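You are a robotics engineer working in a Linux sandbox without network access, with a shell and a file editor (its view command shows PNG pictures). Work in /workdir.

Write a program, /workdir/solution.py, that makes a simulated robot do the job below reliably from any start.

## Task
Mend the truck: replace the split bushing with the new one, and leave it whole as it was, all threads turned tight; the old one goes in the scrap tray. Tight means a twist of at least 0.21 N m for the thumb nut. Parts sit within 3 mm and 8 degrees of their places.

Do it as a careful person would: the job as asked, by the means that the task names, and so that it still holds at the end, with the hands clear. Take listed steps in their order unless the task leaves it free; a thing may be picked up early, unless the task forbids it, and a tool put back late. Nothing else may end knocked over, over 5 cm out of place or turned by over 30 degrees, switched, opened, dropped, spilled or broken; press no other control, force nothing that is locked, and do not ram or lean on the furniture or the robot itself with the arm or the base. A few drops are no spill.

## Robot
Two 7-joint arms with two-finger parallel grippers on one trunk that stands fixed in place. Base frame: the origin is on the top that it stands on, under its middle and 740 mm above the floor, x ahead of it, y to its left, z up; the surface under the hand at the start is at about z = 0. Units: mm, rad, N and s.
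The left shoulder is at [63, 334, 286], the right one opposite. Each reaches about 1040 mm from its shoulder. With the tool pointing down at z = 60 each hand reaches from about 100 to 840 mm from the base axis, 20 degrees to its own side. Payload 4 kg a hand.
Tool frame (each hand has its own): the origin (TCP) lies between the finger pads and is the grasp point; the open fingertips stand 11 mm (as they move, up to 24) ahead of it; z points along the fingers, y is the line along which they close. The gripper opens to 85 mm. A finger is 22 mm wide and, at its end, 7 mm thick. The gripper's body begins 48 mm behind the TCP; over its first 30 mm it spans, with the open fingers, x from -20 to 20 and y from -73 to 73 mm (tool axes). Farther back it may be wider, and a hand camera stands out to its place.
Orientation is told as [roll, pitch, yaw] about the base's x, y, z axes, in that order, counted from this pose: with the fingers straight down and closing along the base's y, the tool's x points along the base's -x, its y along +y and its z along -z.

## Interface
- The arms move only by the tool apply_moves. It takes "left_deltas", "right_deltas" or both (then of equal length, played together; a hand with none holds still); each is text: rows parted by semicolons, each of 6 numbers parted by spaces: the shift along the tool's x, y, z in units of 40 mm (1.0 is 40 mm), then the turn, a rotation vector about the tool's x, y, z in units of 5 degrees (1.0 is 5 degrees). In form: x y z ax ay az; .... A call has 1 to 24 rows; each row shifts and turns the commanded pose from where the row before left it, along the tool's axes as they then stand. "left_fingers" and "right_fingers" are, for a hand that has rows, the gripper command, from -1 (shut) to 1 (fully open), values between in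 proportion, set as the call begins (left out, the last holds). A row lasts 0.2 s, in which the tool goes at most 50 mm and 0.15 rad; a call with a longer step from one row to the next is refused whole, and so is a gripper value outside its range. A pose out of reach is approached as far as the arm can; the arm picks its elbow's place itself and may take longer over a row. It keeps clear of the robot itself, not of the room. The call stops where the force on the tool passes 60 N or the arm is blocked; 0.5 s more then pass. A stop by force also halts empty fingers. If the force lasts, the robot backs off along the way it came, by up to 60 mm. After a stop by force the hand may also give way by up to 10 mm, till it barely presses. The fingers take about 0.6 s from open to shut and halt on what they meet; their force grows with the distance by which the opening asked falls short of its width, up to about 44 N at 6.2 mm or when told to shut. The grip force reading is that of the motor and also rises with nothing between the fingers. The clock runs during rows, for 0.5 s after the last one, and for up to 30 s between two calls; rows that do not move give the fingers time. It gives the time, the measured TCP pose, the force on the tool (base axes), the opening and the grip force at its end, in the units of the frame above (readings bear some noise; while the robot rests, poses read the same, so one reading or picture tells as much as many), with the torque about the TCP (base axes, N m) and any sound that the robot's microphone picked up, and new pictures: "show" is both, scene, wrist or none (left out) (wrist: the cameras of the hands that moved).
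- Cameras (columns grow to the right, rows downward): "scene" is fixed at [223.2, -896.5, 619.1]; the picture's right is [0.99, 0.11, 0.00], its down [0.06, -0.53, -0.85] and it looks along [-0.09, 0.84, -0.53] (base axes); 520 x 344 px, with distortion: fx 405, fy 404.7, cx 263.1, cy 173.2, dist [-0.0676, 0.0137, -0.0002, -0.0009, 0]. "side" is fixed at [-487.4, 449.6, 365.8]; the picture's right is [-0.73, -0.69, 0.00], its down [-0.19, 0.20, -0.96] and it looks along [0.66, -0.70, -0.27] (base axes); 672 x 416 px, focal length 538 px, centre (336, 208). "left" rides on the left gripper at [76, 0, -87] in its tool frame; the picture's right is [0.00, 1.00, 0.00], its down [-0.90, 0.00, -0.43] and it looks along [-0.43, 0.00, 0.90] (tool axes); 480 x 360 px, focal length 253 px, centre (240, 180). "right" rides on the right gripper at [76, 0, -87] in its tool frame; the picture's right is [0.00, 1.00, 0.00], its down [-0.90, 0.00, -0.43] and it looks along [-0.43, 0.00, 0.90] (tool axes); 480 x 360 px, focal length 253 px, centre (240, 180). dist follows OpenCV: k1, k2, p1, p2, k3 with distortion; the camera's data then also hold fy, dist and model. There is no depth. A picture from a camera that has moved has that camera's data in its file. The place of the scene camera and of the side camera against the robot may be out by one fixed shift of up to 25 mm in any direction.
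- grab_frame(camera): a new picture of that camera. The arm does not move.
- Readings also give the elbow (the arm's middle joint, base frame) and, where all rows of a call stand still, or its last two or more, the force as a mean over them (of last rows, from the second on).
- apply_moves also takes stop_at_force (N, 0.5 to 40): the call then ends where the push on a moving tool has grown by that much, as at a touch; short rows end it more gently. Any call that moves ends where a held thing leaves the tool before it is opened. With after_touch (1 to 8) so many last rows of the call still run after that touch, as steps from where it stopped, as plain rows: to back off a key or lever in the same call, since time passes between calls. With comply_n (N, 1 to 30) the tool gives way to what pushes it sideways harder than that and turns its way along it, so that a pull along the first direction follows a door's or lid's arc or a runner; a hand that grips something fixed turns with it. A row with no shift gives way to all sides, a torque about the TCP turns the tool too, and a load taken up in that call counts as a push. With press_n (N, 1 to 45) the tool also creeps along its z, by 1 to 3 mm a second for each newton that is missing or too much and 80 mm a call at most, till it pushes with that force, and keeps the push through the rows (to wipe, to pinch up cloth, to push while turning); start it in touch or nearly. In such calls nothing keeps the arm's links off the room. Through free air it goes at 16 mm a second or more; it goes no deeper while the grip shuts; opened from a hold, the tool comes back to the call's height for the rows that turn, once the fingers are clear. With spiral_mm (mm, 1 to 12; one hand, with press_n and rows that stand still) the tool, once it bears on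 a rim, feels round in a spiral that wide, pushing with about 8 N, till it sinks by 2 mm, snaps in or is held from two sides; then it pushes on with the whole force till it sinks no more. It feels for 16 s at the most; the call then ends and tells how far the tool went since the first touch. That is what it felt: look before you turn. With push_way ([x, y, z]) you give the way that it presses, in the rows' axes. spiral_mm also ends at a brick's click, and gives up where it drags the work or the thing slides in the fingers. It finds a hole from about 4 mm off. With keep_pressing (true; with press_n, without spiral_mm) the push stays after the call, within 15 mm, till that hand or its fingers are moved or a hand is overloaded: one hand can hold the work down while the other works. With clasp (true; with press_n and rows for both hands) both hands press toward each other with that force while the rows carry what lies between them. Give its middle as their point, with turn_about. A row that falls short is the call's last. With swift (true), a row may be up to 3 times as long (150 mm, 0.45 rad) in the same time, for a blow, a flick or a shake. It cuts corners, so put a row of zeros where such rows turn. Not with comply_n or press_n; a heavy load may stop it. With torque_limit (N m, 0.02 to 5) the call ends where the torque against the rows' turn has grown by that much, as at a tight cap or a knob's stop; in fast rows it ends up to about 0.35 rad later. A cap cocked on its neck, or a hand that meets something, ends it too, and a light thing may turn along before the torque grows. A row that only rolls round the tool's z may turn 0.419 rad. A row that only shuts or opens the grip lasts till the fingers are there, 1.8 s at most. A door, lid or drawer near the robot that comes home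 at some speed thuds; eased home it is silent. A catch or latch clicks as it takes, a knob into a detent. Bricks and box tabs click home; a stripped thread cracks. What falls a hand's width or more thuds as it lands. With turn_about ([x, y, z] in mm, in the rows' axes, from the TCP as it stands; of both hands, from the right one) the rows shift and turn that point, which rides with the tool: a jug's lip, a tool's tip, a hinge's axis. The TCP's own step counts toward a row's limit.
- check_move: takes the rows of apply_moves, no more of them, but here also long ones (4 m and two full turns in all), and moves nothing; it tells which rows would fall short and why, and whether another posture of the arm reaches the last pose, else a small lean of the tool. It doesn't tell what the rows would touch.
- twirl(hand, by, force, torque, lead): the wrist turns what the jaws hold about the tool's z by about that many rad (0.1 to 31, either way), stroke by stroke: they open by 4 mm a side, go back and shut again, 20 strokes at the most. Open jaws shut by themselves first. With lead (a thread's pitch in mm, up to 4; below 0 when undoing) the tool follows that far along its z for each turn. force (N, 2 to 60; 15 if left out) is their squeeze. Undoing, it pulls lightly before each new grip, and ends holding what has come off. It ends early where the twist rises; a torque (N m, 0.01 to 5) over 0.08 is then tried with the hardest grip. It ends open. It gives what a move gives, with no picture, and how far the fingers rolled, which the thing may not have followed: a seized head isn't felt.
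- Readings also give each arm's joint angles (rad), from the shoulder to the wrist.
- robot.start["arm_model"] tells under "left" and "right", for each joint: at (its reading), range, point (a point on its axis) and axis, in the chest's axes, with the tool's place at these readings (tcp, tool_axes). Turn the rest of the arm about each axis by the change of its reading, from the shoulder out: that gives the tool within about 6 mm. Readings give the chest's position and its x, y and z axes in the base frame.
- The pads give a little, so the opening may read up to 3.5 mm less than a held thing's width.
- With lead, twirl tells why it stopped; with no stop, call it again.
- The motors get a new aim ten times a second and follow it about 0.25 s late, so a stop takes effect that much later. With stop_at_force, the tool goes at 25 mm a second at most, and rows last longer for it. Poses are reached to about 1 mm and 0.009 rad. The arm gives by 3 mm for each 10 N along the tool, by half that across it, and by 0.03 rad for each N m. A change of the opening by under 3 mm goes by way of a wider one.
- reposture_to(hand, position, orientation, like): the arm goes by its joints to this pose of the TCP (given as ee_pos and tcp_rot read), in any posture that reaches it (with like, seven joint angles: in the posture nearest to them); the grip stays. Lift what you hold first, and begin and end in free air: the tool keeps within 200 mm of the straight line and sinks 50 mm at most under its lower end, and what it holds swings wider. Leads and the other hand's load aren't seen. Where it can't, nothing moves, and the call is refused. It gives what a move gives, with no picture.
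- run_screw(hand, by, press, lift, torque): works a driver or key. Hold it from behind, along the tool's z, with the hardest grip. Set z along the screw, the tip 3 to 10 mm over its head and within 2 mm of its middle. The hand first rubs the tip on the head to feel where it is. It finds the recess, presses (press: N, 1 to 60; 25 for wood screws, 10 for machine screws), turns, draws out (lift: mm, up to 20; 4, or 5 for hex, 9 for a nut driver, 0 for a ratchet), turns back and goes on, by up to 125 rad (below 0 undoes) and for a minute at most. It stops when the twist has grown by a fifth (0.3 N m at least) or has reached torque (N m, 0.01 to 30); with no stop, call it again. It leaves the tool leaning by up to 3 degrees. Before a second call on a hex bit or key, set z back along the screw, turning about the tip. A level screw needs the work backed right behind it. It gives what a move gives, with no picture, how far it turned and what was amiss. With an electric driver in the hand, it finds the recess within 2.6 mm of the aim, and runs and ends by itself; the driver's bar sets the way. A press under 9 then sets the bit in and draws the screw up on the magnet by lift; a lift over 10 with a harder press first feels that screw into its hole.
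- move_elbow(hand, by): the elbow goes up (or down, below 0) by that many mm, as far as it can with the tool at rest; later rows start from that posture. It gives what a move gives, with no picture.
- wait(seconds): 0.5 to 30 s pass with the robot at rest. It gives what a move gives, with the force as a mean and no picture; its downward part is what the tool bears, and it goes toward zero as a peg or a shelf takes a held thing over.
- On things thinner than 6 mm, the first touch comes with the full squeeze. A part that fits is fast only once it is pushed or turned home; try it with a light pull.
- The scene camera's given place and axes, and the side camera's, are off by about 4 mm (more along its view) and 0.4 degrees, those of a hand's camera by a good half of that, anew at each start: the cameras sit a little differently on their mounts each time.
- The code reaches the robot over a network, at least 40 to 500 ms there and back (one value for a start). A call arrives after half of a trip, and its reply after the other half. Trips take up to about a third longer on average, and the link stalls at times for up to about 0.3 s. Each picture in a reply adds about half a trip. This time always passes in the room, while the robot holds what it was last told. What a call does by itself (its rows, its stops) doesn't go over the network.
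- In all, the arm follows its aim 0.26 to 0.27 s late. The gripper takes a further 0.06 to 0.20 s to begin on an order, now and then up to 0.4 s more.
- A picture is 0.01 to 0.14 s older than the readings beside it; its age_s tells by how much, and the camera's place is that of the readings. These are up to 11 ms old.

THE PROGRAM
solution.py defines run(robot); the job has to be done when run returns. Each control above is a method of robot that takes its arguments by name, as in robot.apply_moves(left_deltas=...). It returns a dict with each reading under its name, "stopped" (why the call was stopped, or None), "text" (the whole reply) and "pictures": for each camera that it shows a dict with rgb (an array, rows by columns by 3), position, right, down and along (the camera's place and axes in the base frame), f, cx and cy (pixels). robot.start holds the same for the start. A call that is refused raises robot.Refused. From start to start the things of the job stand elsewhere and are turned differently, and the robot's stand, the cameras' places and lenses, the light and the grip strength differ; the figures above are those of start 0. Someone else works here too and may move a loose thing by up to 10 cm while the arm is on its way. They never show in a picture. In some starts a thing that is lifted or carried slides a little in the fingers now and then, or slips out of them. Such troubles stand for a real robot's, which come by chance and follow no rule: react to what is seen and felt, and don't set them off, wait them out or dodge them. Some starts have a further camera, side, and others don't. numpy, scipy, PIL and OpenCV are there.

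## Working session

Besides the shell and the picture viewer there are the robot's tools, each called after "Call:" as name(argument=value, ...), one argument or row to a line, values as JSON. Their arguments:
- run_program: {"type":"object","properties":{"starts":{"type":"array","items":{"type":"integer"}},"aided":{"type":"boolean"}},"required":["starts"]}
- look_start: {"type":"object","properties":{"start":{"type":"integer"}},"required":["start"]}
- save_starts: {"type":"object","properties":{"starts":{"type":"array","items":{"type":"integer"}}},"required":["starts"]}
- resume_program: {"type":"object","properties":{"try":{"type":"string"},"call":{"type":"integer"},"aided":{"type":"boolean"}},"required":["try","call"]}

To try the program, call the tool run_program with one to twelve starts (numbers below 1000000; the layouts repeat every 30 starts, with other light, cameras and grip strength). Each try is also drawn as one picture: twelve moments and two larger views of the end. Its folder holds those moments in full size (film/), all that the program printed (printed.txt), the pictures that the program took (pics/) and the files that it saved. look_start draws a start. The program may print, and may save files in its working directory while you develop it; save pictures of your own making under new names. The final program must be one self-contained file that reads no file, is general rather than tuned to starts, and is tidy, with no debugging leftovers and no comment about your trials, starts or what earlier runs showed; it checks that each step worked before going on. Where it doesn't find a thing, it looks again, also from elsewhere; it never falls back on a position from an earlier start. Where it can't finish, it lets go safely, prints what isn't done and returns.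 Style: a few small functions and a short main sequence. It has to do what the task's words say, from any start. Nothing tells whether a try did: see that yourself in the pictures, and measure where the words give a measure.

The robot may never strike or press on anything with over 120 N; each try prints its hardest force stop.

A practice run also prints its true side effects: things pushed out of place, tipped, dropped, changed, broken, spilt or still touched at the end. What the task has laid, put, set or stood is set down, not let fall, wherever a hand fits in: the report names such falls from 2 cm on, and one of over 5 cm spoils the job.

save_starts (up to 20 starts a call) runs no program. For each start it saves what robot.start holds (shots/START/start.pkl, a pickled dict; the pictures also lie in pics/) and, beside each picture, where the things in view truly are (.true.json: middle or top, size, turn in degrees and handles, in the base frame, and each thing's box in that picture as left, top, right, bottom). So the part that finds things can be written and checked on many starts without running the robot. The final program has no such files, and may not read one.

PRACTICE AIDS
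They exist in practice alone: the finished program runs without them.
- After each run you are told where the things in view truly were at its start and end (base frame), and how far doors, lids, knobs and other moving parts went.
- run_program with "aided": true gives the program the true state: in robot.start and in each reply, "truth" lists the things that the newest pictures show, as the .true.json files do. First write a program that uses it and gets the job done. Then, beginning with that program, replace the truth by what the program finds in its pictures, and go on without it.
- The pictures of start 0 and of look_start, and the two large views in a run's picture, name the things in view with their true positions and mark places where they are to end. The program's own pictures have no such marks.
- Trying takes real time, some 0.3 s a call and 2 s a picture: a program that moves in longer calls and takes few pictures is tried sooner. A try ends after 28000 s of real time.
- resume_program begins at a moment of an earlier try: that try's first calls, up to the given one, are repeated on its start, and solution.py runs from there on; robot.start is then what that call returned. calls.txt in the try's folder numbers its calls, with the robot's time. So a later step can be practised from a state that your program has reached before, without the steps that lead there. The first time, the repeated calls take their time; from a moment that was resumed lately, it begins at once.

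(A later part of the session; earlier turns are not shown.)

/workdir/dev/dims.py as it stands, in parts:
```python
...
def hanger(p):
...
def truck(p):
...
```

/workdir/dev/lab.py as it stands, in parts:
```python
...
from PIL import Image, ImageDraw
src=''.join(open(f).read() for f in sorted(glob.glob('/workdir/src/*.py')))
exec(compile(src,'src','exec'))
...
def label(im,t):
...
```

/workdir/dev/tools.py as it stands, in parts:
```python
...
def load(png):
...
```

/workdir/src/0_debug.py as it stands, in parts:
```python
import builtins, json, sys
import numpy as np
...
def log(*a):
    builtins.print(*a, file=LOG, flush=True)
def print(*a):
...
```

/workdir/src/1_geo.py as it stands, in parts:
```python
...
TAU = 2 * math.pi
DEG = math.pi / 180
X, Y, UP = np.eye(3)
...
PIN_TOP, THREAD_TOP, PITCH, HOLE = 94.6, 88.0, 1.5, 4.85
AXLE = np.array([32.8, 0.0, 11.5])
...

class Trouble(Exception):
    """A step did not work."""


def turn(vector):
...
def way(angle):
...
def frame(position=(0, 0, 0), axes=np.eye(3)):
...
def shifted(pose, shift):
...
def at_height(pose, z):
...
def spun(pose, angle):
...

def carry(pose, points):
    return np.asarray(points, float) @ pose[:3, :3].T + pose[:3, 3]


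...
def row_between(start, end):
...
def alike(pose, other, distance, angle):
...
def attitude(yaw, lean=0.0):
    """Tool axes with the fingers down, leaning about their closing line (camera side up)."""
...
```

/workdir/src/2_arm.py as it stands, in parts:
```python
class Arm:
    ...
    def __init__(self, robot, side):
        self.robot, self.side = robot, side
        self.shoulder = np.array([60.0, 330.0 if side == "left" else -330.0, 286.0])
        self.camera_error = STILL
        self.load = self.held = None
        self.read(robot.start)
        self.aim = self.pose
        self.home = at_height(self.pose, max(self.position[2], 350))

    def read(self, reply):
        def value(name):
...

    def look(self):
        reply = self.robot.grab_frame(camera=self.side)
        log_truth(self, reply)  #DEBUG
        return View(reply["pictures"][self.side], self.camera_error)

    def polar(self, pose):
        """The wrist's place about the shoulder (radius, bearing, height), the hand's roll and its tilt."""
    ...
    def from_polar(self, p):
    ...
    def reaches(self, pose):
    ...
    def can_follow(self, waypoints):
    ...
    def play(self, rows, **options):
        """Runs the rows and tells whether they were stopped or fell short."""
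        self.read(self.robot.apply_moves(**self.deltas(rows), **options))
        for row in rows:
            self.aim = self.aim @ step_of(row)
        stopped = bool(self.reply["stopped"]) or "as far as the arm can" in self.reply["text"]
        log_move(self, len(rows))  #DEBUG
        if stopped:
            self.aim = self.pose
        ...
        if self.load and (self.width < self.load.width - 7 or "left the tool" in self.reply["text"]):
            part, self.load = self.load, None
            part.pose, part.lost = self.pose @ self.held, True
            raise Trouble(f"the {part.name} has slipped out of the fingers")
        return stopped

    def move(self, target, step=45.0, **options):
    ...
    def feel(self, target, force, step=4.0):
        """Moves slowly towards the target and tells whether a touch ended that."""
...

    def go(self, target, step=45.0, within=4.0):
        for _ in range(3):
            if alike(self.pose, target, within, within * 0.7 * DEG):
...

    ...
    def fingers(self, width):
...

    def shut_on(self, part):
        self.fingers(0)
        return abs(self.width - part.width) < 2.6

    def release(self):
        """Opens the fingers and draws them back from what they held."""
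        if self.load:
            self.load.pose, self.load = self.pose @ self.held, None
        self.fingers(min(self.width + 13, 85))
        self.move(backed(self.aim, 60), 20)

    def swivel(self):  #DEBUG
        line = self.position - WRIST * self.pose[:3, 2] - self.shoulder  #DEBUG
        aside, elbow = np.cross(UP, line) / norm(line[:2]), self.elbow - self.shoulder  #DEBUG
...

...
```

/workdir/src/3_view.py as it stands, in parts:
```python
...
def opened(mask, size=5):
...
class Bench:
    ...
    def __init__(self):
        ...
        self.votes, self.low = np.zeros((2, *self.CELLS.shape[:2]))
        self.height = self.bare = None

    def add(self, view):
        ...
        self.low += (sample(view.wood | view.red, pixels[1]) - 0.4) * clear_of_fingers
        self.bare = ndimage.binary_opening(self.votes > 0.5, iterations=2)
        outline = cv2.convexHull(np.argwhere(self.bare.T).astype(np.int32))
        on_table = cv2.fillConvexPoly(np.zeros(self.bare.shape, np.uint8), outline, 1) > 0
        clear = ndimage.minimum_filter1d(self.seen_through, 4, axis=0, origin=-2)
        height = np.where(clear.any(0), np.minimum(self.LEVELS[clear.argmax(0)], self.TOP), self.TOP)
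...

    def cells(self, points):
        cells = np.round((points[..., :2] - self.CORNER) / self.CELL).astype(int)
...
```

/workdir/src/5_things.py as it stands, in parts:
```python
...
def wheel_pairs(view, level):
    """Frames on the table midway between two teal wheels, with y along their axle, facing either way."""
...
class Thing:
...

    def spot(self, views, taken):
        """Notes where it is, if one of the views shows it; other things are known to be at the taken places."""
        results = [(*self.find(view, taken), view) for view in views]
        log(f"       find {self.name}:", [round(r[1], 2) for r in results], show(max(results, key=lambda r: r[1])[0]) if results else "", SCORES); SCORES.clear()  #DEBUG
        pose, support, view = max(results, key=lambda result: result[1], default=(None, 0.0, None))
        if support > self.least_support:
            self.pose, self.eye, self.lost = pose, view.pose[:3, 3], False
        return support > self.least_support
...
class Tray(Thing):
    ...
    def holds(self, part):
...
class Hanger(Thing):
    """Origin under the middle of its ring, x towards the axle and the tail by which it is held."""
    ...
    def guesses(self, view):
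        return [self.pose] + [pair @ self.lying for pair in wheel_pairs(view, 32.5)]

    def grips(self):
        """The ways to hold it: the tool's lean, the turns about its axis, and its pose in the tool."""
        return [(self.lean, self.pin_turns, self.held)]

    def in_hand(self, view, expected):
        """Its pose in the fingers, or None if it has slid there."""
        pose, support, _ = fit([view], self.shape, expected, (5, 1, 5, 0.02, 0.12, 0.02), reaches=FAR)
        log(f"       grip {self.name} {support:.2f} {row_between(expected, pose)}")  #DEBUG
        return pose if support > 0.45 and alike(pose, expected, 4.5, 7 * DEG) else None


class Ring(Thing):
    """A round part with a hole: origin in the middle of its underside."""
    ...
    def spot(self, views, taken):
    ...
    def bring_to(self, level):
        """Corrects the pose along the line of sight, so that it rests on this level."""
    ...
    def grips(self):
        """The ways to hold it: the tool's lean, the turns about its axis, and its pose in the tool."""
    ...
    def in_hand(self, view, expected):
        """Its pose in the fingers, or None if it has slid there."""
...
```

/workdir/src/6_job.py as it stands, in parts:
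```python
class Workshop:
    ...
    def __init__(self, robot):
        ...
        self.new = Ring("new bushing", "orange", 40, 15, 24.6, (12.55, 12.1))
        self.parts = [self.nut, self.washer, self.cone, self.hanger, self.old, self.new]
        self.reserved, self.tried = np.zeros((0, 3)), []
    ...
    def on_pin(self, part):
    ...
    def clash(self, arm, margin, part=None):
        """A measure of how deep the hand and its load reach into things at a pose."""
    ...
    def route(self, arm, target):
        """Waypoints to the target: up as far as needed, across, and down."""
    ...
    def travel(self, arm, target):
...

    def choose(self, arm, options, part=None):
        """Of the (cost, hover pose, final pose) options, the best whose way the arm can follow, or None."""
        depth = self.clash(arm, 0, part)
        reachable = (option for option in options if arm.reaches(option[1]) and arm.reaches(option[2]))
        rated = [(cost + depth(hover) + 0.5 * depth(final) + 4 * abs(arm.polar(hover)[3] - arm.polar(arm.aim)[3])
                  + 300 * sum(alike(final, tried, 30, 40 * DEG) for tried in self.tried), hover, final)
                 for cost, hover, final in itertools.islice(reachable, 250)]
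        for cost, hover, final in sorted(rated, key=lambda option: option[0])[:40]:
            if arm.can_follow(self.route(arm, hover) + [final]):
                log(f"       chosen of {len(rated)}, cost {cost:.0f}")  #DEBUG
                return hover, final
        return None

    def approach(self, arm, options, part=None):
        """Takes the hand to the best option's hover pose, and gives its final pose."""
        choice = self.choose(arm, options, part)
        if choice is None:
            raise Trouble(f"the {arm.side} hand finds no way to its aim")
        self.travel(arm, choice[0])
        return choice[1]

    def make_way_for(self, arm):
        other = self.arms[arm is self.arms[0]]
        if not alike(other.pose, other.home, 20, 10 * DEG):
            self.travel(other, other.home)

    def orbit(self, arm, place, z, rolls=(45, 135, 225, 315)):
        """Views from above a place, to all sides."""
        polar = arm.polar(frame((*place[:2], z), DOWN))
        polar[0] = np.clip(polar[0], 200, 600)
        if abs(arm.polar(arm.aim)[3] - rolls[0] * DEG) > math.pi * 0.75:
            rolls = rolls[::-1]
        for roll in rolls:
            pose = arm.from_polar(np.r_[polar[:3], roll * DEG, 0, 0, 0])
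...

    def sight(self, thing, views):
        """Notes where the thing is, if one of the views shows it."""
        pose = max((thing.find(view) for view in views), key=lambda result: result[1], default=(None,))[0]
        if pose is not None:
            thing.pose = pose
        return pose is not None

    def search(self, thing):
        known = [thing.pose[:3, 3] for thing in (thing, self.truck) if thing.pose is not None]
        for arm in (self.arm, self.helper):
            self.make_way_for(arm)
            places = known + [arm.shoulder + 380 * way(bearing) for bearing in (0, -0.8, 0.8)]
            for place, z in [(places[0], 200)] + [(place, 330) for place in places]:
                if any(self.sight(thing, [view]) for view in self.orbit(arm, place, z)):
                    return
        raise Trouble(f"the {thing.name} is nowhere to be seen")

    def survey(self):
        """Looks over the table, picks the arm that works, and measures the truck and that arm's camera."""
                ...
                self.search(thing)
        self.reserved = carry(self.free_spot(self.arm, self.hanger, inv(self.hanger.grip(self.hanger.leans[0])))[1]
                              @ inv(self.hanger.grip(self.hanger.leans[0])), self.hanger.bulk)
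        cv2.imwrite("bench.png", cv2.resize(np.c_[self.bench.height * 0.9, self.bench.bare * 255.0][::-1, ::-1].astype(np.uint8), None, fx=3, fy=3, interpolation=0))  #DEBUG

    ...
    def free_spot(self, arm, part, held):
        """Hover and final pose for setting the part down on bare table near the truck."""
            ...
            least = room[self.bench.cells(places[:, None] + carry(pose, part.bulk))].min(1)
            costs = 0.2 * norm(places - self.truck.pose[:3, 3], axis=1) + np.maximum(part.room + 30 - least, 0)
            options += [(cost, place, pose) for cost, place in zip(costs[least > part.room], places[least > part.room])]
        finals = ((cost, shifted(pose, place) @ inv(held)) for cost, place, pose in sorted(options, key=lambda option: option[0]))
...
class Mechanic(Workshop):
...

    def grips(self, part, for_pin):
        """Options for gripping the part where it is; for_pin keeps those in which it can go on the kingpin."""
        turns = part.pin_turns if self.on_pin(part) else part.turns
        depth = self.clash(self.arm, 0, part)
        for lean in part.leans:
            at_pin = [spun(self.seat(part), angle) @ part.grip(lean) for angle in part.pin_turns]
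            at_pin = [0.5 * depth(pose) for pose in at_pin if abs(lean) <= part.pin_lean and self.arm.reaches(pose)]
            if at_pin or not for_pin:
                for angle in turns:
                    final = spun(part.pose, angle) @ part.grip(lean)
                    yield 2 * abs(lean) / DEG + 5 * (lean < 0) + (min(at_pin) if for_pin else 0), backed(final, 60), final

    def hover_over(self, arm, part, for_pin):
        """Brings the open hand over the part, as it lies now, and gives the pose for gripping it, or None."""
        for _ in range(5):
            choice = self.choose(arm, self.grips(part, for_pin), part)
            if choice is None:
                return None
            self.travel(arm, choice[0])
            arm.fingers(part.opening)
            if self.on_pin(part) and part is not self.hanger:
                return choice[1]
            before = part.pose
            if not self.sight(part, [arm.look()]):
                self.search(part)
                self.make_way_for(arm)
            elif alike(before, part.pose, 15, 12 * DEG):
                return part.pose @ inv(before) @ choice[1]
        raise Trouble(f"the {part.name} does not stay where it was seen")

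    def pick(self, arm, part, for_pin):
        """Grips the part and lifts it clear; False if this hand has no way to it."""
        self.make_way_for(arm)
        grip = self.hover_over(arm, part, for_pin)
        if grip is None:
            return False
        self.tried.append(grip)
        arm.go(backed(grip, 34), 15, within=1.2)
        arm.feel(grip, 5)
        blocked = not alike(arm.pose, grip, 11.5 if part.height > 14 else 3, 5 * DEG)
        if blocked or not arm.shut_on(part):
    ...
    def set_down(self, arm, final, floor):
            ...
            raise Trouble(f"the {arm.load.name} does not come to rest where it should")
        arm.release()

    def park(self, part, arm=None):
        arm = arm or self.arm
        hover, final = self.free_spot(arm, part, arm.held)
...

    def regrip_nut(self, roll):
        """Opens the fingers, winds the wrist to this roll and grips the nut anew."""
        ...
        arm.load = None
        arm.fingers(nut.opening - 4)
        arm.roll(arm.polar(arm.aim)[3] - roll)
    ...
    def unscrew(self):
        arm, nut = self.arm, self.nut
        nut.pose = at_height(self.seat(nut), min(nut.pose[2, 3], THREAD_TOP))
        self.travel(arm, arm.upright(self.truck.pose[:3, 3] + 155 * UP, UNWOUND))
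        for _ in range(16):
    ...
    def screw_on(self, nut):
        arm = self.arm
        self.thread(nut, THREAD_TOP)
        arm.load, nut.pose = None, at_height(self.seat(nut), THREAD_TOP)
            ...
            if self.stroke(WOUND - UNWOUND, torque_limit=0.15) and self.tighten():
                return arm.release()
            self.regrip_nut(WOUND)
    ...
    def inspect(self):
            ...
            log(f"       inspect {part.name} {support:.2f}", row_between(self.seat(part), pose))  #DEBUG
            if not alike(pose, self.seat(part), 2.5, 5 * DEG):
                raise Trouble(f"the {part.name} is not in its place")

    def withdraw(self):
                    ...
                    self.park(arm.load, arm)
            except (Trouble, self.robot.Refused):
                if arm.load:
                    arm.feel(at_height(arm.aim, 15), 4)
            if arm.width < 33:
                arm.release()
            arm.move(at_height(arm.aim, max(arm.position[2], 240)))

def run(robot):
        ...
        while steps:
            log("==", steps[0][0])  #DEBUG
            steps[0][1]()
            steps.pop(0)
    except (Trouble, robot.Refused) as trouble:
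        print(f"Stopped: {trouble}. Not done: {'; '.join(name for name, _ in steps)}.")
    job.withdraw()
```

```bash
cd /workdir && python3 - <<'EOF'
def sub(p, *pairs):
    s=open(p).read()
    for a,b in pairs:
        assert s.count(a)==1,(p,a,s.count(a))
        s=s.replace(a,b)
    open(p,'w').write(s)
def cut(p, start, end, new):
    s=open(p).read(); a=s.index(start); b=s.index(end,a) if end else len(s)
    open(p,'w').write(s[:a]+new+s[b:])
sub('src/1_geo.py',('''class Trouble(Exception):
    """A step did not work."""
''','''class Failure(Exception):
    """The job cannot go on."""


class Trouble(Failure):
    """A step did not work and may be tried again."""
'''),('''def carry(pose, points):''','''def spins(angles):
    return [spun(np.eye(4), angle) for angle in angles]


def carry(pose, points):'''))
sub('src/2_arm.py',
('''        self.home = at_height(self.pose, max(self.position[2], 350))
''','''        self.home = at_height(self.pose, max(self.position[2], 350))
        self.tucked = self.from_polar(np.r_[270, self.polar(self.home)[1:]])
'''),
('''            part, self.load = self.load, None
            part.pose, part.lost = self.pose @ self.held, True
''','''            part, self.load.lost = self.load, True
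            self.release(part)
'''),
('''    def go(self, target''','''    def slide(self, rise, force, step):
        """Feels its way up or down, past brief rubs and giving way sideways; tells whether it got through."""
        goal = shifted(self.aim, rise * UP)
        for _ in range(8):
            before = self.position[2]
            if not self.feel(goal, force, step):
                return True
            if abs(self.position[2] - before) < 1.5:
                break
            goal = shifted(goal, np.clip(0.2 * self.force, -1, 1) * (1, 1, 0))
        return False

    def go(self, target'''))
cut('src/2_arm.py','    def shut_on','    def swivel','''    def shut_on(self, part):
        """Squeezes the part fully, but leaves too wide a gap to catch the kingpin if the part is gone."""
        self.fingers(part.width - 9)
        return abs(self.width - part.width) < 2.2

    def release(self, part):
        """Opens the fingers and draws them clear of the part."""
        if self.load:
            part.pose, self.load = self.pose @ self.held, None
        self.fingers(part.opening)
        self.move(part.clear(self.aim, 60), 20)

''')
sub('src/3_view.py',
('self.height = self.bare = None','self.height = self.bare = self.inland = None'),
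('''        self.bare = ndimage.binary_opening(self.votes > 0.5, iterations=2)
''','''        patches, count = ndimage.label(opened(self.votes > 0.5))
        sizes = np.bincount(patches.ravel()) * (np.arange(count + 1) > 0)
        self.bare = (sizes > 0.2 * sizes.max())[patches]
'''),
('''        clear = ndimage.min''','''        self.inland = ndimage.distance_transform_edt(on_table) * self.CELL
        clear = ndimage.min'''),
('''    def cells(self''','''    def viewpoints(self):
        """Places spread over the table, well away from its edges and any wall there."""
        places = []
        for place in self.CELLS[self.inland > 180]:
            if all(norm(place - other) > 240 for other in places):
                places.append(place)
        return [np.r_[place, 0] for place in places]

    def cells(self'''))
sub('src/5_things.py',
('return [(self.lean, self.pin_turns, self.held)]','return [(self.lean, spins([0]), self.held)]'),
('''        """The ways to hold it: the tool's lean, the turns about its axis, and its pose in the tool."""
        return [(self.lean''','''        """The ways to hold it: the tool's lean, the turns that leave it the same, and its pose in the tool."""
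        return [(self.lean'''),
('''    def spot(self, views, taken):
        seen = super().spot(views, taken)
        if seen and self.level < 5:
            self.bring_to(0.0)
        return seen

''',''))
cut('src/5_things.py','''    def grips(self):
        """The ways to hold it: the tool's lean, the turns about''','    def in_hand','''    def grips(self):
        """As for the hanger; a tumbled ring is held so that the hand can give it a quarter turn."""
        turns = spins(self.turns)
        if self.tumbles == 1:
            turns = turns[:1] + [frame(self.height * UP, turn(X * math.pi))] * (not self.tapered)
        if self.tumbles:
            return [(lean, turns, inv(spin @ self.grip(lean)) @ self.rests[self.tumbles])
                    for lean, spin in zip((60 * DEG, -30 * DEG), spins([0, math.pi]))]
        return [(lean, turns, inv(self.grip(lean))) for lean in np.array([0, 5, -5, 10, -10, 20, -20, 30, -30]) * DEG
                if self.lift + 11 * abs(math.sin(lean)) < self.height - 3]

''')
J='src/6_job.py'
sub(J,('''        self.parts = [''','''        self.nut.stop = THREAD_TOP
        self.parts = ['''))
cut(J,'    def choose(','    def orbit','''    def choose(self, arm, options, part=None):
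        """Of the options (cost, hover pose, final pose, ...) the best whose way the arm can follow, without its cost."""
        depth = self.clash(arm, 0, part)

        def rating(option):
            cost, hover, final = option[:3]
            return (cost + depth(hover) + 0.5 * depth(final) + 4 * abs(arm.polar(hover)[3] - arm.polar(arm.aim)[3])
                    + 300 * sum(alike(final, tried, 30, 40 * DEG) for tried in self.tried))

        reachable = (option for option in options if arm.reaches(option[1]) and arm.reaches(option[2]))
        for option in sorted(itertools.islice(reachable, 250), key=rating)[:40]:
            if arm.can_follow(self.route(arm, option[1]) + [option[2]]):
                log(f"       chosen, cost {rating(option):.0f}, clash {depth(option[1]):.0f} {depth(option[2]):.0f}")  #DEBUG
                return option[1:]
        return None

    def approach(self, arm, options):
        """Takes the hand to the best option's hover pose, and gives its final pose."""
        choice = self.choose(arm, options)
        if choice is None:
            raise Trouble(f"the {arm.side} hand finds no way to its aim")
        self.travel(arm, choice[0])
        return choice[1]

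    def make_way_for(self, arm):
        other = self.arms[arm is self.arms[0]]
        rest = other.home
        if self.truck.pose is not None:
            rest = max(rest, other.tucked, key=lambda pose: norm((pose - self.truck.pose)[:2, 3]))
        if not alike(other.pose, rest, 20, 10 * DEG):
            self.travel(other, rest)

''')
cut(J,'    def sight(','    def survey','''    def sight(self, thing, views):
        return thing.spot(list(views), [part.pose[:3, 3] for part in self.parts if part is not thing and part.pose is not None])

    def search(self, thing):
        """Looks for the thing where it last was, round the truck, and then all over the table."""
        known = [other.pose[:3, 3] for other in (thing, self.truck) if other.pose is not None]
        rounds = [(self.arm, place, z) for place in known for z in (170, 330)]
        for place in sorted(self.bench.viewpoints(), key=lambda place: norm(place - known[0]) if known else 0):
            rounds.append((min(self.arms, key=lambda arm: abs(norm((place - arm.shoulder)[:2]) - 400)), place, 330))
        for arm, place, z in rounds:
            self.make_way_for(arm)
            if self.sight(thing, self.orbit(arm, place, z)):
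                return
        raise Failure(f"the {thing.name} is nowhere to be seen")

''')
sub(J,('''        self.reserved = carry(self.free_spot(self.arm, self.hanger, inv(self.hanger.grip(self.hanger.leans[0])))[1]
                              @ inv(self.hanger.grip(self.hanger.leans[0])), self.hanger.bulk)
''','''        self.reserved = carry(self.free_spot(self.arm, self.hanger, Hanger.held)[1] @ Hanger.held, Hanger.bulk)
'''),
('''            costs = 0.2 * norm(places - self.truck.pose[:3, 3], axis=1) + np.maximum(part.room + 30 - least, 0)
''','''            costs = (0.2 * norm(places - self.truck.pose[:3, 3], axis=1) + np.maximum(part.room + 30 - least, 0)
                     + 0.3 * np.maximum(160 - self.bench.inland[self.bench.cells(places)], 0))
'''))
cut(J,'    def grips(self, part','    def regrip_nut','''    def grips(self, part, for_pin):
        """Options for gripping the part where it is; for_pin keeps those in which it can go on the kingpin."""
        depth = self.clash(self.arm, 0, part)
        for lean, turns, held in part.grips():
            at_pin = [self.seat(part) @ spin @ inv(held) for spin in spins(part.pin_turns)]
            at_pin = [0.5 * depth(pose) for pose in at_pin
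                      if abs(lean) <= part.pin_lean and not part.tumbles and self.arm.reaches(pose)]
            if at_pin or not for_pin:
                cost = 2 * abs(lean) / DEG + 5 * (lean < 0) + (min(at_pin) if for_pin else 0)
                for spin in spins(part.pin_turns) if self.on_pin(part) else turns:
                    final = part.pose @ spin @ inv(held)
                    yield cost, part.clear(final, 60), final, held

    def hover_over(self, arm, part, for_pin):
        """Brings the open hand over the part as it lies now; gives the grip and the part's pose in it, or None."""
        for _ in range(5):
            choice = self.choose(arm, self.grips(part, for_pin), part)
            if choice is None:
                return None
            hover, grip, held = choice
            self.travel(arm, hover)
            arm.fingers(part.opening)
            if self.on_pin(part) and part is not self.hanger:
                return grip, held
            before = part.pose
            if not self.sight(part, [arm.look()]):
                self.search(part)
                self.make_way_for(arm)
            elif alike(before, part.pose, 18, 12 * DEG):
                return part.pose @ inv(before) @ grip, held
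        raise Trouble(f"the {part.name} does not stay where it was seen")

    def sound(self, arm, ring, grip):
        """Touches what the ring rests on with the open fingertips, and corrects the grip by that."""
        before, ground = ring.pose, grip[2, 3] - ring.level - ring.lift - 1.5
        arm.go(ring.clear(grip, 34), 15)
        arm.slide(ground - 4 - arm.aim[2, 3], 4, 4)
        log(f"       level {ring.level:.1f} -> {arm.position[2] - ground:.1f}")  #DEBUG
        ring.bring_to(arm.position[2] - ground)
        return ring.pose @ inv(before) @ grip

    def pick(self, arm, part, for_pin):
        """Grips the part and lifts it clear; False if this hand has no way to it."""
        self.make_way_for(arm)
        choice = self.hover_over(arm, part, for_pin)
        if choice is None:
            return False
        grip, held = choice
        self.tried.append(grip)
        if self.on_pin(part) or part is self.hanger:
            arm.go(part.clear(grip, 34), 15, within=1.2)
        else:
            grip = self.sound(arm, part, grip)
            arm.go(part.clear(grip, 6), 4, within=1.0)
        if arm.feel(grip, 5) and arm.feel(grip, 5) and not alike(arm.pose, grip, 3, 5 * DEG):
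            arm.release(part)
            raise Trouble(f"the fingers do not get down to the {part.name}")
        if not arm.shut_on(part):
            self.miss(arm, part)
        arm.load, arm.held = part, shifted(held, row_between(arm.pose, grip)[:3] * (1, 0, 1))
        if not arm.slide(PIN_TOP + 12 - part.seat if self.on_pin(part) else 25, 12, 5):
            arm.release(part)
            raise Trouble(f"the {part.name} does not come free")
        return True

    def miss(self, arm, part):
        arm.release(part)
        part.pose, part.lost = frame(part.pose[:3, 3] * (1, 1, 0)), True
        raise Trouble(f"the fingers have missed the {part.name}")

    def take(self, part):
        """Gets the part into the working hand; one that has tumbled or lies out of its way is first laid right."""
        if part is self.nut and self.on_pin(part):
            return self.unscrew()
        for _ in range(5):
            if self.pick(self.arm, part, for_pin=True):
                return
            arm = next((arm for arm in (self.arm, self.helper) if self.pick(arm, part, for_pin=False)), None)
            if arm is None:
                break
            self.park(part, arm)
        raise Trouble(f"no hand gets at the {part.name}")

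    def recover(self, part):
        """Finds a part that got away; one that was lost over the kingpin is first felt for there."""
        if self.on_pin(part):
            part.pose, part.lost = at_height(self.seat(part), part.stop), False
        else:
            self.search(part)

    def transfer(self, part, put):
        """Takes the part and puts it away, anew after each trouble."""
        self.tried = []
        for _ in range(8):
            try:
                if self.helper.load:
                    self.park(part, self.helper)
                if part.lost:
                    self.recover(part)
                if part is self.old and not self.arm.load and self.tray.holds(part):
                    return
                if not self.arm.load:
                    self.take(part)
                return put(part)
            except Trouble as trouble:
                print(f"Trying again: {trouble}.")
        raise Failure(f"the {part.name} could not be put in its place")

    def set_down(self, arm, final, floor):
        """Lowers the load till it bears on the floor under the final pose, lets go, and sees where it lies."""
        part = arm.load
        self.tried.append(final)
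        rest = final[2, 3] + floor - carry(final @ arm.held, part.bulk)[:, 2].min()
        arm.go(at_height(final, rest + 30), 15)
        if arm.slide(-38, 3, 4) or arm.position[2] > rest + 15:
            arm.go(shifted(final, 35 * UP), 15)
            raise Trouble(f"the {part.name} does not come to rest where it should")
        arm.release(part)
        if not self.sight(part, [arm.look()]):
            self.search(part)

    def park(self, part, arm=None):
        arm = arm or self.arm
        hover, final = self.free_spot(arm, part, arm.held)
        self.travel(arm, hover)
        self.set_down(arm, final, 0.0)

    def scrap(self, part):
        arm, grasp = self.arm, frame(-carry(self.arm.held, part.height / 2 * UP))
        for _ in range(3):
            middle = self.tray.pose[:3, 3]
            finals = [(abs(lean) + 5 * (lean < 0), frame(middle + 14 * UP, attitude(yaw, lean * DEG)) @ grasp)
                      for lean in range(-30, 31, 10) for yaw in np.arange(18) * 20 * DEG]
            final = self.approach(arm, [(cost, shifted(final, 70 * UP), final) for cost, final in finals])
            if not self.sight(self.tray, [arm.look()]):
                self.search(self.tray)
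            elif norm(self.tray.pose[:3, 3] - middle) < 15:
                self.set_down(arm, final, self.tray.floor)
                break
        if arm.load or not self.tray.holds(part):
            raise Trouble(f"the {part.name} is not in the tray")

    def find_pin(self, seat):
        """Pecks round the kingpin's top with the held part; tells whether that has gone onto it."""
        arm = self.arm
        for peck in [0 * X] + [radius * way(TAU * i / count) for radius, count in ((1.4, 5), (2.8, 9)) for i in range(count)]:
            arm.go(at_height(shifted(seat, peck), PIN_TOP + 3) @ inv(arm.held), 4, within=0.7)
            arm.feel(shifted(arm.aim, -8 * UP), 4, step=1.2)
            if arm.load_height() < PIN_TOP - 3:
                return True
        return False

    def thread(self, part):
        """Feels the part down the kingpin; if it has slid in the fingers or sticks, it is laid down for a new grip."""
        arm = self.arm
        finals = [at_height(self.seat(part), part.stop) @ spin @ inv(arm.held) for spin in spins(part.pin_turns)]
        seat = self.approach(arm, [(0, shifted(final, (PIN_TOP + 14 - part.stop) * UP), final) for final in finals]) @ arm.held
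        seen = part.in_hand(arm.look(), arm.pose @ arm.held)
        if seen is not None:
            arm.held = inv(arm.pose) @ seen
            if self.find_pin(seat):
                arm.slide(part.stop - 4 - arm.load_height(), 4, 2)
                if abs(arm.load_height() - part.stop) < 2.5:
                    return
            if not arm.slide(PIN_TOP + 14 - arm.load_height(), 12, 4):
                arm.release(part)
                raise Trouble(f"the {part.name} sticks on the kingpin")
        self.park(part)
        raise Trouble(f"the {part.name} " + ("has slid in the fingers" if seen is None else "does not go down the kingpin"))

    def mount(self, part):
        self.thread(part)
        self.arm.release(part)
        part.pose = self.seat(part)
        if part is self.hanger and not (self.sight(part, [self.arm.look()]) and alike(part.pose, self.seat(part), 3.5, 6.5 * DEG)):
            raise Trouble("the wheel hanger does not sit in its place")

''')
sub(J,('arm.fingers(nut.opening - 4)','arm.fingers(nut.opening)'),
('''            arm.release()
            nut.pose = frame(nut.pose[:3, 3] * (1, 1, 0))
            raise Trouble("the thumb nut is not between the fingers")
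''','''            self.miss(arm, nut)
'''),
('''        arm.release()
        raise Trouble("the thumb nut does not come off")''','''        arm.release(nut)
        raise Trouble("the thumb nut does not come off")'''),
('self.thread(nut, THREAD_TOP)','self.thread(nut)'),
('return arm.release()','return arm.release(nut)'),
('''        arm.release()
        raise Trouble("the thumb nut does not get''','''        arm.release(nut)
        raise Trouble("the thumb nut does not get'''),
('2.5, 5 * DEG):\n                raise Trouble(f"the {part.name} is not in its place")','3, 8 * DEG):\n                raise Failure(f"the {part.name} is not in its place")'),
('''            except (Trouble, self.robot.Refused):
                if arm.load:
                    arm.feel(at_height(arm.aim, 15), 4)
            if arm.width < 33:
                arm.release()
''','''            except (Failure, self.robot.Refused):
                with contextlib.suppress(Trouble):
                    if arm.load:
                        arm.slide(10 - arm.position[2], 4, 4)
                        arm.release(arm.load)
            if arm.width < 33:
                arm.fingers(Ring.opening)
'''),
('except (Trouble, robot.Refused) as trouble:\n        print(f"Stopped: {trouble}','except (Failure, robot.Refused) as failure:\n        print(f"Stopped: {failure}'))
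sub('src/2_arm.py',('''    def look(self):''','''    def load_height(self):
        return (self.pose @ self.held)[2, 3]

    def look(self):'''))
EOF
sed -i 's/^            log("==", steps\[0\]\[0\])  #DEBUG/            log("==", steps[0][0])  #DEBUG/' src/6_job.py; cat src/*.py > solution.py; python3 -c "
import ast,sys; ast.parse(open('solution.py').read())"; grep -n '"=="' src/6_job.py; sed -i 's/builtins.print(\*a, file=LOG, flush=True)/builtins.print(" ".join(map(str, a)).replace("np.float32", "").replace("np.float64", "").replace("array", ""), file=LOG, flush=True)/' src/0_debug.py; sed -i 's/^import builtins, json, sys$/import builtins, json, sys, warnings\nwarnings.filterwarnings("ignore", "Gimbal")/' src/0_debug.py; cat src/*.py > solution.py; python3 dev/t8.py | head -3
```

```text
460:            log("==", steps[0][0])  #DEBUG
31 /230 t 0.0 grip new bushing [array([0.9, 0.4])] [[0.6]] [ 0.9  0.5 -0. ]
31 /280 t 0.0 grip cone bushing [array([1.8, 0.4])] [[0.58]] [ 1.2  0.3 -0. ]
31 /304 t 1.0 grip thick washer [array([ 1.4, -0.5])] [[0.64]] [ 0.8 -0.5 -0. ]
```

```bash
cd /workdir && cat > dev/ed.py <<'EOF'
def sub(p, *pairs):
    p='/workdir/src/'+p; s=open(p).read()
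    for a,b in pairs:
        assert s.count(a)==1,(p,a,s.count(a))
        s=s.replace(a,b)
    open(p,'w').write(s)
def cut(p, start, end, new):
    p='/workdir/src/'+p; s=open(p).read(); a=s.index(start); b=s.index(end,a) if end else len(s)
    open(p,'w').write(s[:a]+new+s[b:])
G,A,V,F,T,J='1_geo.py','2_arm.py','3_view.py','4_fit.py','5_things.py','6_job.py'
EOF
python3 - <<'EOF'
exec(open('/workdir/dev/ed.py').read())
cut(J,'    def recover(','    def transfer','''    def locate(self, part):
        """Searches for a part that got away; one that was lost over the kingpin is first felt for there."""
        if self.on_pin(part):
            part.pose, part.lost = at_height(self.seat(part), np.clip(part.pose[2, 3], part.seat, part.stop)), False
        elif part.lost:
            self.search(part)

''')
sub(J,('''                if part.lost:
                    self.recover(part)
                if part is self.old and not self.arm.load and self.tray.holds(part):
                    return
                if not self.arm.load:
                    self.take(part)
''','''                if not self.arm.load:
                    self.locate(part)
                    if part is self.old and self.tray.holds(part):
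                        return
                    self.take(part)
'''),
('''        nut.pose = at_height(self.seat(nut), min(nut.pose[2, 3], THREAD_TOP))
''',''),
('''        arm.release(part)
        if not self.sight(part, [arm.look()]):
            self.search(part)
''','''        arm.release(part)
        if not self.sight(part, [arm.look()]):
            self.sight(part, self.orbit(arm, part.pose[:3, 3], 170))
'''),
('self.set_down(arm, final, self.tray.floor)','self.set_down(arm, shifted(final, self.tray.pose[:3, 3] - middle), self.tray.floor)'))
sub(T,('''        return [self.pose] + [pair @ self.lying for pair in wheel_pairs(view, 32.5)]''',
'''        rests = (self.lying, frame(self.seat * UP - AXLE[0] * X))
        return [self.pose] + [pair @ rest for rest in rests for pair in wheel_pairs(view, carry(rest, AXLE)[2])]'''))
EOF
cat src/*.py > solution.py; python3 dev/t8.py | head -1
```

```text
31 /230 t 0.0 grip new bushing [array([0.9, 0.4])] [[0.6]] [ 0.9  0.5 -0. ]
```

Call:
run_program(
  starts=[33,34,36,37,42,44,49,58],
  aided=true,
)

```text
start 33: the program ran to its end; ended at 696 s after 396 calls; force stops 0; side effects: none; picture: runs/019_start33/film.png
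truly, at the start (base frame, mm): new bushing middle [422.0, -604.0, 18.0], turned 107.0 degrees; wheel hanger middle [293.0, -344.0, 67.0], turned -45.0 degrees; cone bushing middle [276.0, -361.0, 67.0], turned -45.0 degrees; thick washer middle [276.0, -361.0, 76.0], turned -45.0 degrees; thumb nut middle [276.0, -361.0, 87.0], turned -45.0 degrees; split bushing middle [276.0, -361.0, 48.0], turned -45.0 degrees; truck scrap top [28.0, -141.0, 4.0], turned -45.0 degrees; leaflet middle [453.0, -138.0, 133.0], turned -59.0 degrees; peg board middle [407.0, -597.0, 11.0], turned -44.0 degrees; sun stick middle [262.0, 106.0, 9.0], turned -134.0 degrees
truly, at the end (base frame, mm): new bushing middle [276.0, -360.0, 47.0], turned 152.0 degrees; wheel hanger middle [293.0, -343.0, 67.0], turned -45.0 degrees; cone bushing middle [275.0, -361.0, 67.0], turned -45.0 degrees; thick washer middle [275.0, -361.0, 76.0], turned -45.0 degrees; thumb nut middle [276.0, -361.0, 87.0], turned -64.0 degrees; split bushing middle [31.0, -142.0, 12.0], turned 90.0 degrees; truck scrap top [28.0, -142.0, 4.0], turned -45.0 degrees; leaflet middle [453.0, -138.0, 133.0], turned -59.0 degrees; sun stick middle [262.0, 106.0, 9.0], turned -134.0 degrees; peg board middle [407.0, -597.0, 11.0], turned -44.0 degrees; scrap tray middle [28.0, -142.0, 14.0], turned -45.0 degrees

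start 34: the program ran to its end; ended at 1074 s after 572 calls; force stops 0; side effects: none; picture: runs/019_start34/film.png
truly, at the start (base frame, mm): new bushing middle [507.0, -648.0, 18.0], turned 177.0 degrees; wheel hanger middle [293.0, -344.0, 67.0], turned -45.0 degrees; cone bushing middle [276.0, -361.0, 67.0], turned -45.0 degrees; thick washer middle [276.0, -361.0, 76.0], turned -45.0 degrees; thumb nut middle [276.0, -361.0, 87.0], turned -45.0 degrees; split bushing middle [276.0, -361.0, 48.0], turned -45.0 degrees; truck scrap top [28.0, -141.0, 4.0], turned -45.0 degrees; leaflet middle [411.0, -156.0, 133.0], turned -51.0 degrees; peg board middle [506.0, -682.0, 11.0], turned -80.0 degrees; sun stick middle [262.0, 106.0, 9.0], turned -134.0 degrees
truly, at the end (base frame, mm): wheel hanger middle [293.0, -343.0, 67.0], turned -46.0 degrees; cone bushing middle [275.0, -361.0, 67.0], turned -44.0 degrees; thick washer middle [275.0, -361.0, 76.0], turned -44.0 degrees; thumb nut middle [276.0, -361.0, 87.0], turned 77.0 degrees; split bushing middle [30.0, -140.0, 12.0], turned 90.0 degrees; truck scrap top [28.0, -142.0, 4.0], turned -45.0 degrees; leaflet middle [411.0, -156.0, 133.0], turned -51.0 degrees; sun stick middle [262.0, 106.0, 9.0], turned -134.0 degrees; scrap tray middle [28.0, -142.0, 14.0], turned -45.0 degrees
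Trying again: the right hand does not get to [ 281. -361.  124.].
Trying again: the new bushing does not go down the kingpin.

start 36: the program ran to its end; ended at 721 s after 421 calls; force stops 0; side effects: none; picture: runs/019_start36/film.png
truly, at the start (base frame, mm): new bushing middle [412.0, -555.0, 8.0], turned 170.0 degrees; wheel hanger middle [293.0, -344.0, 67.0], turned -45.0 degrees; cone bushing middle [276.0, -361.0, 67.0], turned -45.0 degrees; thick washer middle [276.0, -361.0, 76.0], turned -45.0 degrees; thumb nut middle [276.0, -361.0, 87.0], turned -45.0 degrees; split bushing middle [276.0, -361.0, 48.0], turned -45.0 degrees; truck scrap top [28.0, -141.0, 4.0], turned -45.0 degrees; leaflet middle [538.0, -54.0, 133.0], turned -46.0 degrees; peg board middle [537.0, -594.0, 11.0], turned -45.0 degrees; sun stick middle [262.0, 106.0, 9.0], turned -134.0 degrees
truly, at the end (base frame, mm): new bushing middle [276.0, -360.0, 47.0], turned -54.0 degrees; wheel hanger middle [293.0, -343.0, 67.0], turned -45.0 degrees; cone bushing middle [275.0, -361.0, 67.0], turned -12.0 degrees; thick washer middle [275.0, -361.0, 76.0], turned -134.0 degrees; thumb nut middle [276.0, -361.0, 87.0], turned -159.0 degrees; split bushing middle [33.0, -140.0, 12.0], turned -33.0 degrees; truck scrap top [28.0, -141.0, 4.0], turned -45.0 degrees; sun stick middle [262.0, 106.0, 9.0], turned -134.0 degrees; scrap tray middle [28.0, -141.0, 14.0], turned -45.0 degrees; peg board middle [537.0, -594.0, 11.0], turned -45.0 degrees; leaflet middle [538.0, -54.0, 133.0], turned -46.0 degrees
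Trying again: the thumb nut has slipped out of the fingers.

start 37: the program ran to its end; ended at 378 s after 200 calls; force stops 0; side effects: none; picture: runs/019_start37/film.png
truly, at the start (base frame, mm): new bushing middle [393.0, -313.0, 8.0], turned -118.0 degrees; wheel hanger middle [293.0, -344.0, 67.0], turned -45.0 degrees; cone bushing middle [276.0, -361.0, 67.0], turned -45.0 degrees; thick washer middle [276.0, -361.0, 76.0], turned -45.0 degrees; thumb nut middle [276.0, -361.0, 87.0], turned -45.0 degrees; split bushing middle [276.0, -361.0, 48.0], turned -45.0 degrees; truck scrap top [28.0, -141.0, 4.0], turned -45.0 degrees; leaflet middle [528.0, -229.0, 133.0], turned -38.0 degrees; peg board middle [537.0, -594.0, 11.0], turned -45.0 degrees; sun stick middle [262.0, 106.0, 9.0], turned -134.0 degrees
truly, at the end (base frame, mm): new bushing middle [393.0, -313.0, 8.0], turned -118.0 degrees; wheel hanger middle [320.0, -509.0, 28.0], turned 0.0 degrees; cone bushing middle [461.0, -419.0, 6.0], turned 122.0 degrees; thick washer middle [259.0, -20.0, 3.0], turned 33.0 degrees; thumb nut middle [221.0, -121.0, 8.0], turned 34.0 degrees; split bushing middle [32.0, -142.0, 12.0], turned 130.0 degrees; truck scrap top [28.0, -141.0, 4.0], turned -45.0 degrees; sun stick middle [262.0, 106.0, 9.0], turned -134.0 degrees; leaflet middle [528.0, -229.0, 133.0], turned -38.0 degrees; peg board middle [537.0, -594.0, 11.0], turned -45.0 degrees
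Trying again: the split bushing is not in the tray.
Trying again: no hand gets at the split bushing.
Trying again: no hand gets at the split bushing.
Trying again: no hand gets at the split bushing.
Trying again: no hand gets at the split bushing.
Trying again: no hand gets at the split bushing.
Trying again: no hand gets at the split bushing.
Trying again: no hand gets at the split bushing.
Stopped: the split bushing could not be put in its place. Not done: scrap the split bushing; mount the new bushing; mount the wheel hanger; mount the cone bushing; mount the thick washer; screw on the thumb nut; check the finished truck.

start 42: the program ran to its end; ended at 55 s after 32 calls; force stops 1, the hardest at 60 N; side effects: none; picture: runs/019_start42/film.png
truly, at the start (base frame, mm): new bushing middle [390.0, -525.0, 8.0], turned 167.0 degrees; wheel hanger middle [328.0, -379.0, 67.0], turned -45.0 degrees; cone bushing middle [311.0, -396.0, 67.0], turned -45.0 degrees; thick washer middle [311.0, -396.0, 76.0], turned -45.0 degrees; thumb nut middle [311.0, -396.0, 87.0], turned -45.0 degrees; split bushing middle [311.0, -396.0, 48.0], turned -45.0 degrees; truck scrap top [64.0, -177.0, 4.0], turned -45.0 degrees; leaflet middle [524.0, -280.0, 133.0], turned -42.0 degrees; peg board middle [573.0, -629.0, 11.0], turned -45.0 degrees; sun stick middle [297.0, 71.0, 9.0], turned -134.0 degrees
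truly, at the end (base frame, mm): new bushing middle [390.0, -525.0, 8.0], turned 167.0 degrees; wheel hanger middle [328.0, -379.0, 67.0], turned -45.0 degrees; cone bushing middle [311.0, -396.0, 67.0], turned -45.0 degrees; thick washer middle [311.0, -396.0, 76.0], turned -45.0 degrees; thumb nut middle [311.0, -396.0, 87.0], turned -45.0 degrees; split bushing middle [311.0, -396.0, 48.0], turned -45.0 degrees; truck scrap top [64.0, -177.0, 4.0], turned -45.0 degrees; leaflet middle [524.0, -280.0, 133.0], turned -42.0 degrees; sun stick middle [297.0, 71.0, 9.0], turned -134.0 degrees; peg board middle [573.0, -629.0, 11.0], turned -45.0 degrees
Stopped: the right hand does not get to [ 418. -467.  350.]. Not done: find the truck, the new bushing and the scrap tray; take off the thumb nut; take off the thick washer; take off the cone bushing; take off the wheel hanger; scrap the split bushing; mount the new bushing; mount the wheel hanger; mount the cone bushing; mount the thick washer; screw on the thumb nut; check the finished truck.

start 44: the program ran to its end; ended at 732 s after 429 calls; force stops 0; side effects: none; picture: runs/019_start44/film.png
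truly, at the start (base frame, mm): new bushing middle [501.0, -612.0, 18.0], turned -57.0 degrees; wheel hanger middle [363.0, -414.0, 67.0], turned -45.0 degrees; cone bushing middle [346.0, -431.0, 67.0], turned -45.0 degrees; thick washer middle [346.0, -431.0, 76.0], turned -45.0 degrees; thumb nut middle [346.0, -431.0, 87.0], turned -45.0 degrees; split bushing middle [346.0, -431.0, 48.0], turned -45.0 degrees; truck scrap top [99.0, -212.0, 4.0], turned -45.0 degrees; leaflet middle [559.0, -229.0, 133.0], turned -53.0 degrees; sun stick middle [332.0, 35.0, 9.0], turned -134.0 degrees; peg board middle [460.0, -643.0, 11.0], turned -29.0 degrees
truly, at the end (base frame, mm): new bushing middle [346.0, -431.0, 47.0], turned -43.0 degrees; wheel hanger middle [364.0, -414.0, 67.0], turned -45.0 degrees; cone bushing middle [346.0, -431.0, 67.0], turned -42.0 degrees; thick washer middle [346.0, -432.0, 76.0], turned -44.0 degrees; thumb nut middle [346.0, -431.0, 87.0], turned 52.0 degrees; split bushing middle [97.0, -213.0, 12.0], turned 86.0 degrees; truck scrap top [99.0, -212.0, 4.0], turned -45.0 degrees; leaflet middle [559.0, -229.0, 133.0], turned -53.0 degrees; peg board middle [460.0, -643.0, 11.0], turned -29.0 degrees; sun stick middle [332.0, 35.0, 9.0], turned -134.0 degrees; scrap tray middle [99.0, -212.0, 14.0], turned -45.0 degrees
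Trying again: the fingers have missed the thumb nut.

start 49: the program ran to its end; ended at 795 s after 461 calls; force stops 0; side effects: none; picture: runs/019_start49/film.png
truly, at the start (base frame, mm): new bushing middle [407.0, -621.0, 18.0], turned -113.0 degrees; wheel hanger middle [293.0, -344.0, 67.0], turned -45.0 degrees; cone bushing middle [276.0, -361.0, 67.0], turned -45.0 degrees; thick washer middle [276.0, -361.0, 76.0], turned -45.0 degrees; thumb nut middle [276.0, -361.0, 87.0], turned -45.0 degrees; split bushing middle [276.0, -361.0, 48.0], turned -45.0 degrees; truck scrap top [28.0, -141.0, 4.0], turned -45.0 degrees; leaflet middle [578.0, -190.0, 133.0], turned -60.0 degrees; peg board middle [407.0, -631.0, 11.0], turned -51.0 degrees; sun stick middle [262.0, 106.0, 9.0], turned -134.0 degrees
truly, at the end (base frame, mm): new bushing middle [275.0, -360.0, 47.0], turned 172.0 degrees; wheel hanger middle [293.0, -343.0, 67.0], turned -45.0 degrees; cone bushing middle [275.0, -361.0, 67.0], turned -164.0 degrees; thick washer middle [276.0, -361.0, 76.0], turned -74.0 degrees; thumb nut middle [276.0, -361.0, 87.0], turned -124.0 degrees; split bushing middle [29.0, -138.0, 12.0], turned 92.0 degrees; truck scrap top [28.0, -142.0, 4.0], turned -45.0 degrees; sun stick middle [262.0, 106.0, 9.0], turned -134.0 degrees; leaflet middle [578.0, -190.0, 133.0], turned -60.0 degrees; peg board middle [407.0, -631.0, 11.0], turned -51.0 degrees; scrap tray middle [28.0, -142.0, 14.0], turned -45.0 degrees
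Trying again: the cone bushing does not go down the kingpin.

start 58: the program ran to its end; ended at 604 s after 364 calls; force stops 0; side effects: none; picture: runs/019_start58/film.png
truly, at the start (base frame, mm): new bushing middle [26.0, -144.0, 8.0], turned 157.0 degrees; wheel hanger middle [164.0, -150.0, 67.0], turned -90.0 degrees; cone bushing middle [140.0, -150.0, 67.0], turned -90.0 degrees; thick washer middle [140.0, -150.0, 76.0], turned -90.0 degrees; thumb nut middle [140.0, -150.0, 87.0], turned -90.0 degrees; split bushing middle [140.0, -150.0, 48.0], turned -90.0 degrees; leaflet middle [500.0, -224.0, 133.0], turned -103.0 degrees; sun stick middle [460.0, 190.0, 9.0], turned -179.0 degrees; peg board middle [160.0, -500.0, 11.0], turned -90.0 degrees
truly, at the end (base frame, mm): new bushing middle [140.0, -150.0, 47.0], turned 155.0 degrees; wheel hanger middle [165.0, -150.0, 67.0], turned -91.0 degrees; cone bushing middle [140.0, -149.0, 67.0], turned -121.0 degrees; thick washer middle [140.0, -150.0, 76.0], turned -92.0 degrees; thumb nut middle [140.0, -150.0, 87.0], turned 124.0 degrees; split bushing middle [120.0, 171.0, 12.0], turned 19.0 degrees; leaflet middle [500.0, -224.0, 133.0], turned -103.0 degrees; scrap tray middle [120.0, 180.0, 14.0], turned -90.0 degrees; peg board middle [160.0, -500.0, 11.0], turned -90.0 degrees
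Stopped: the wheel hanger is not in its place. Not done: check the finished truck.
```

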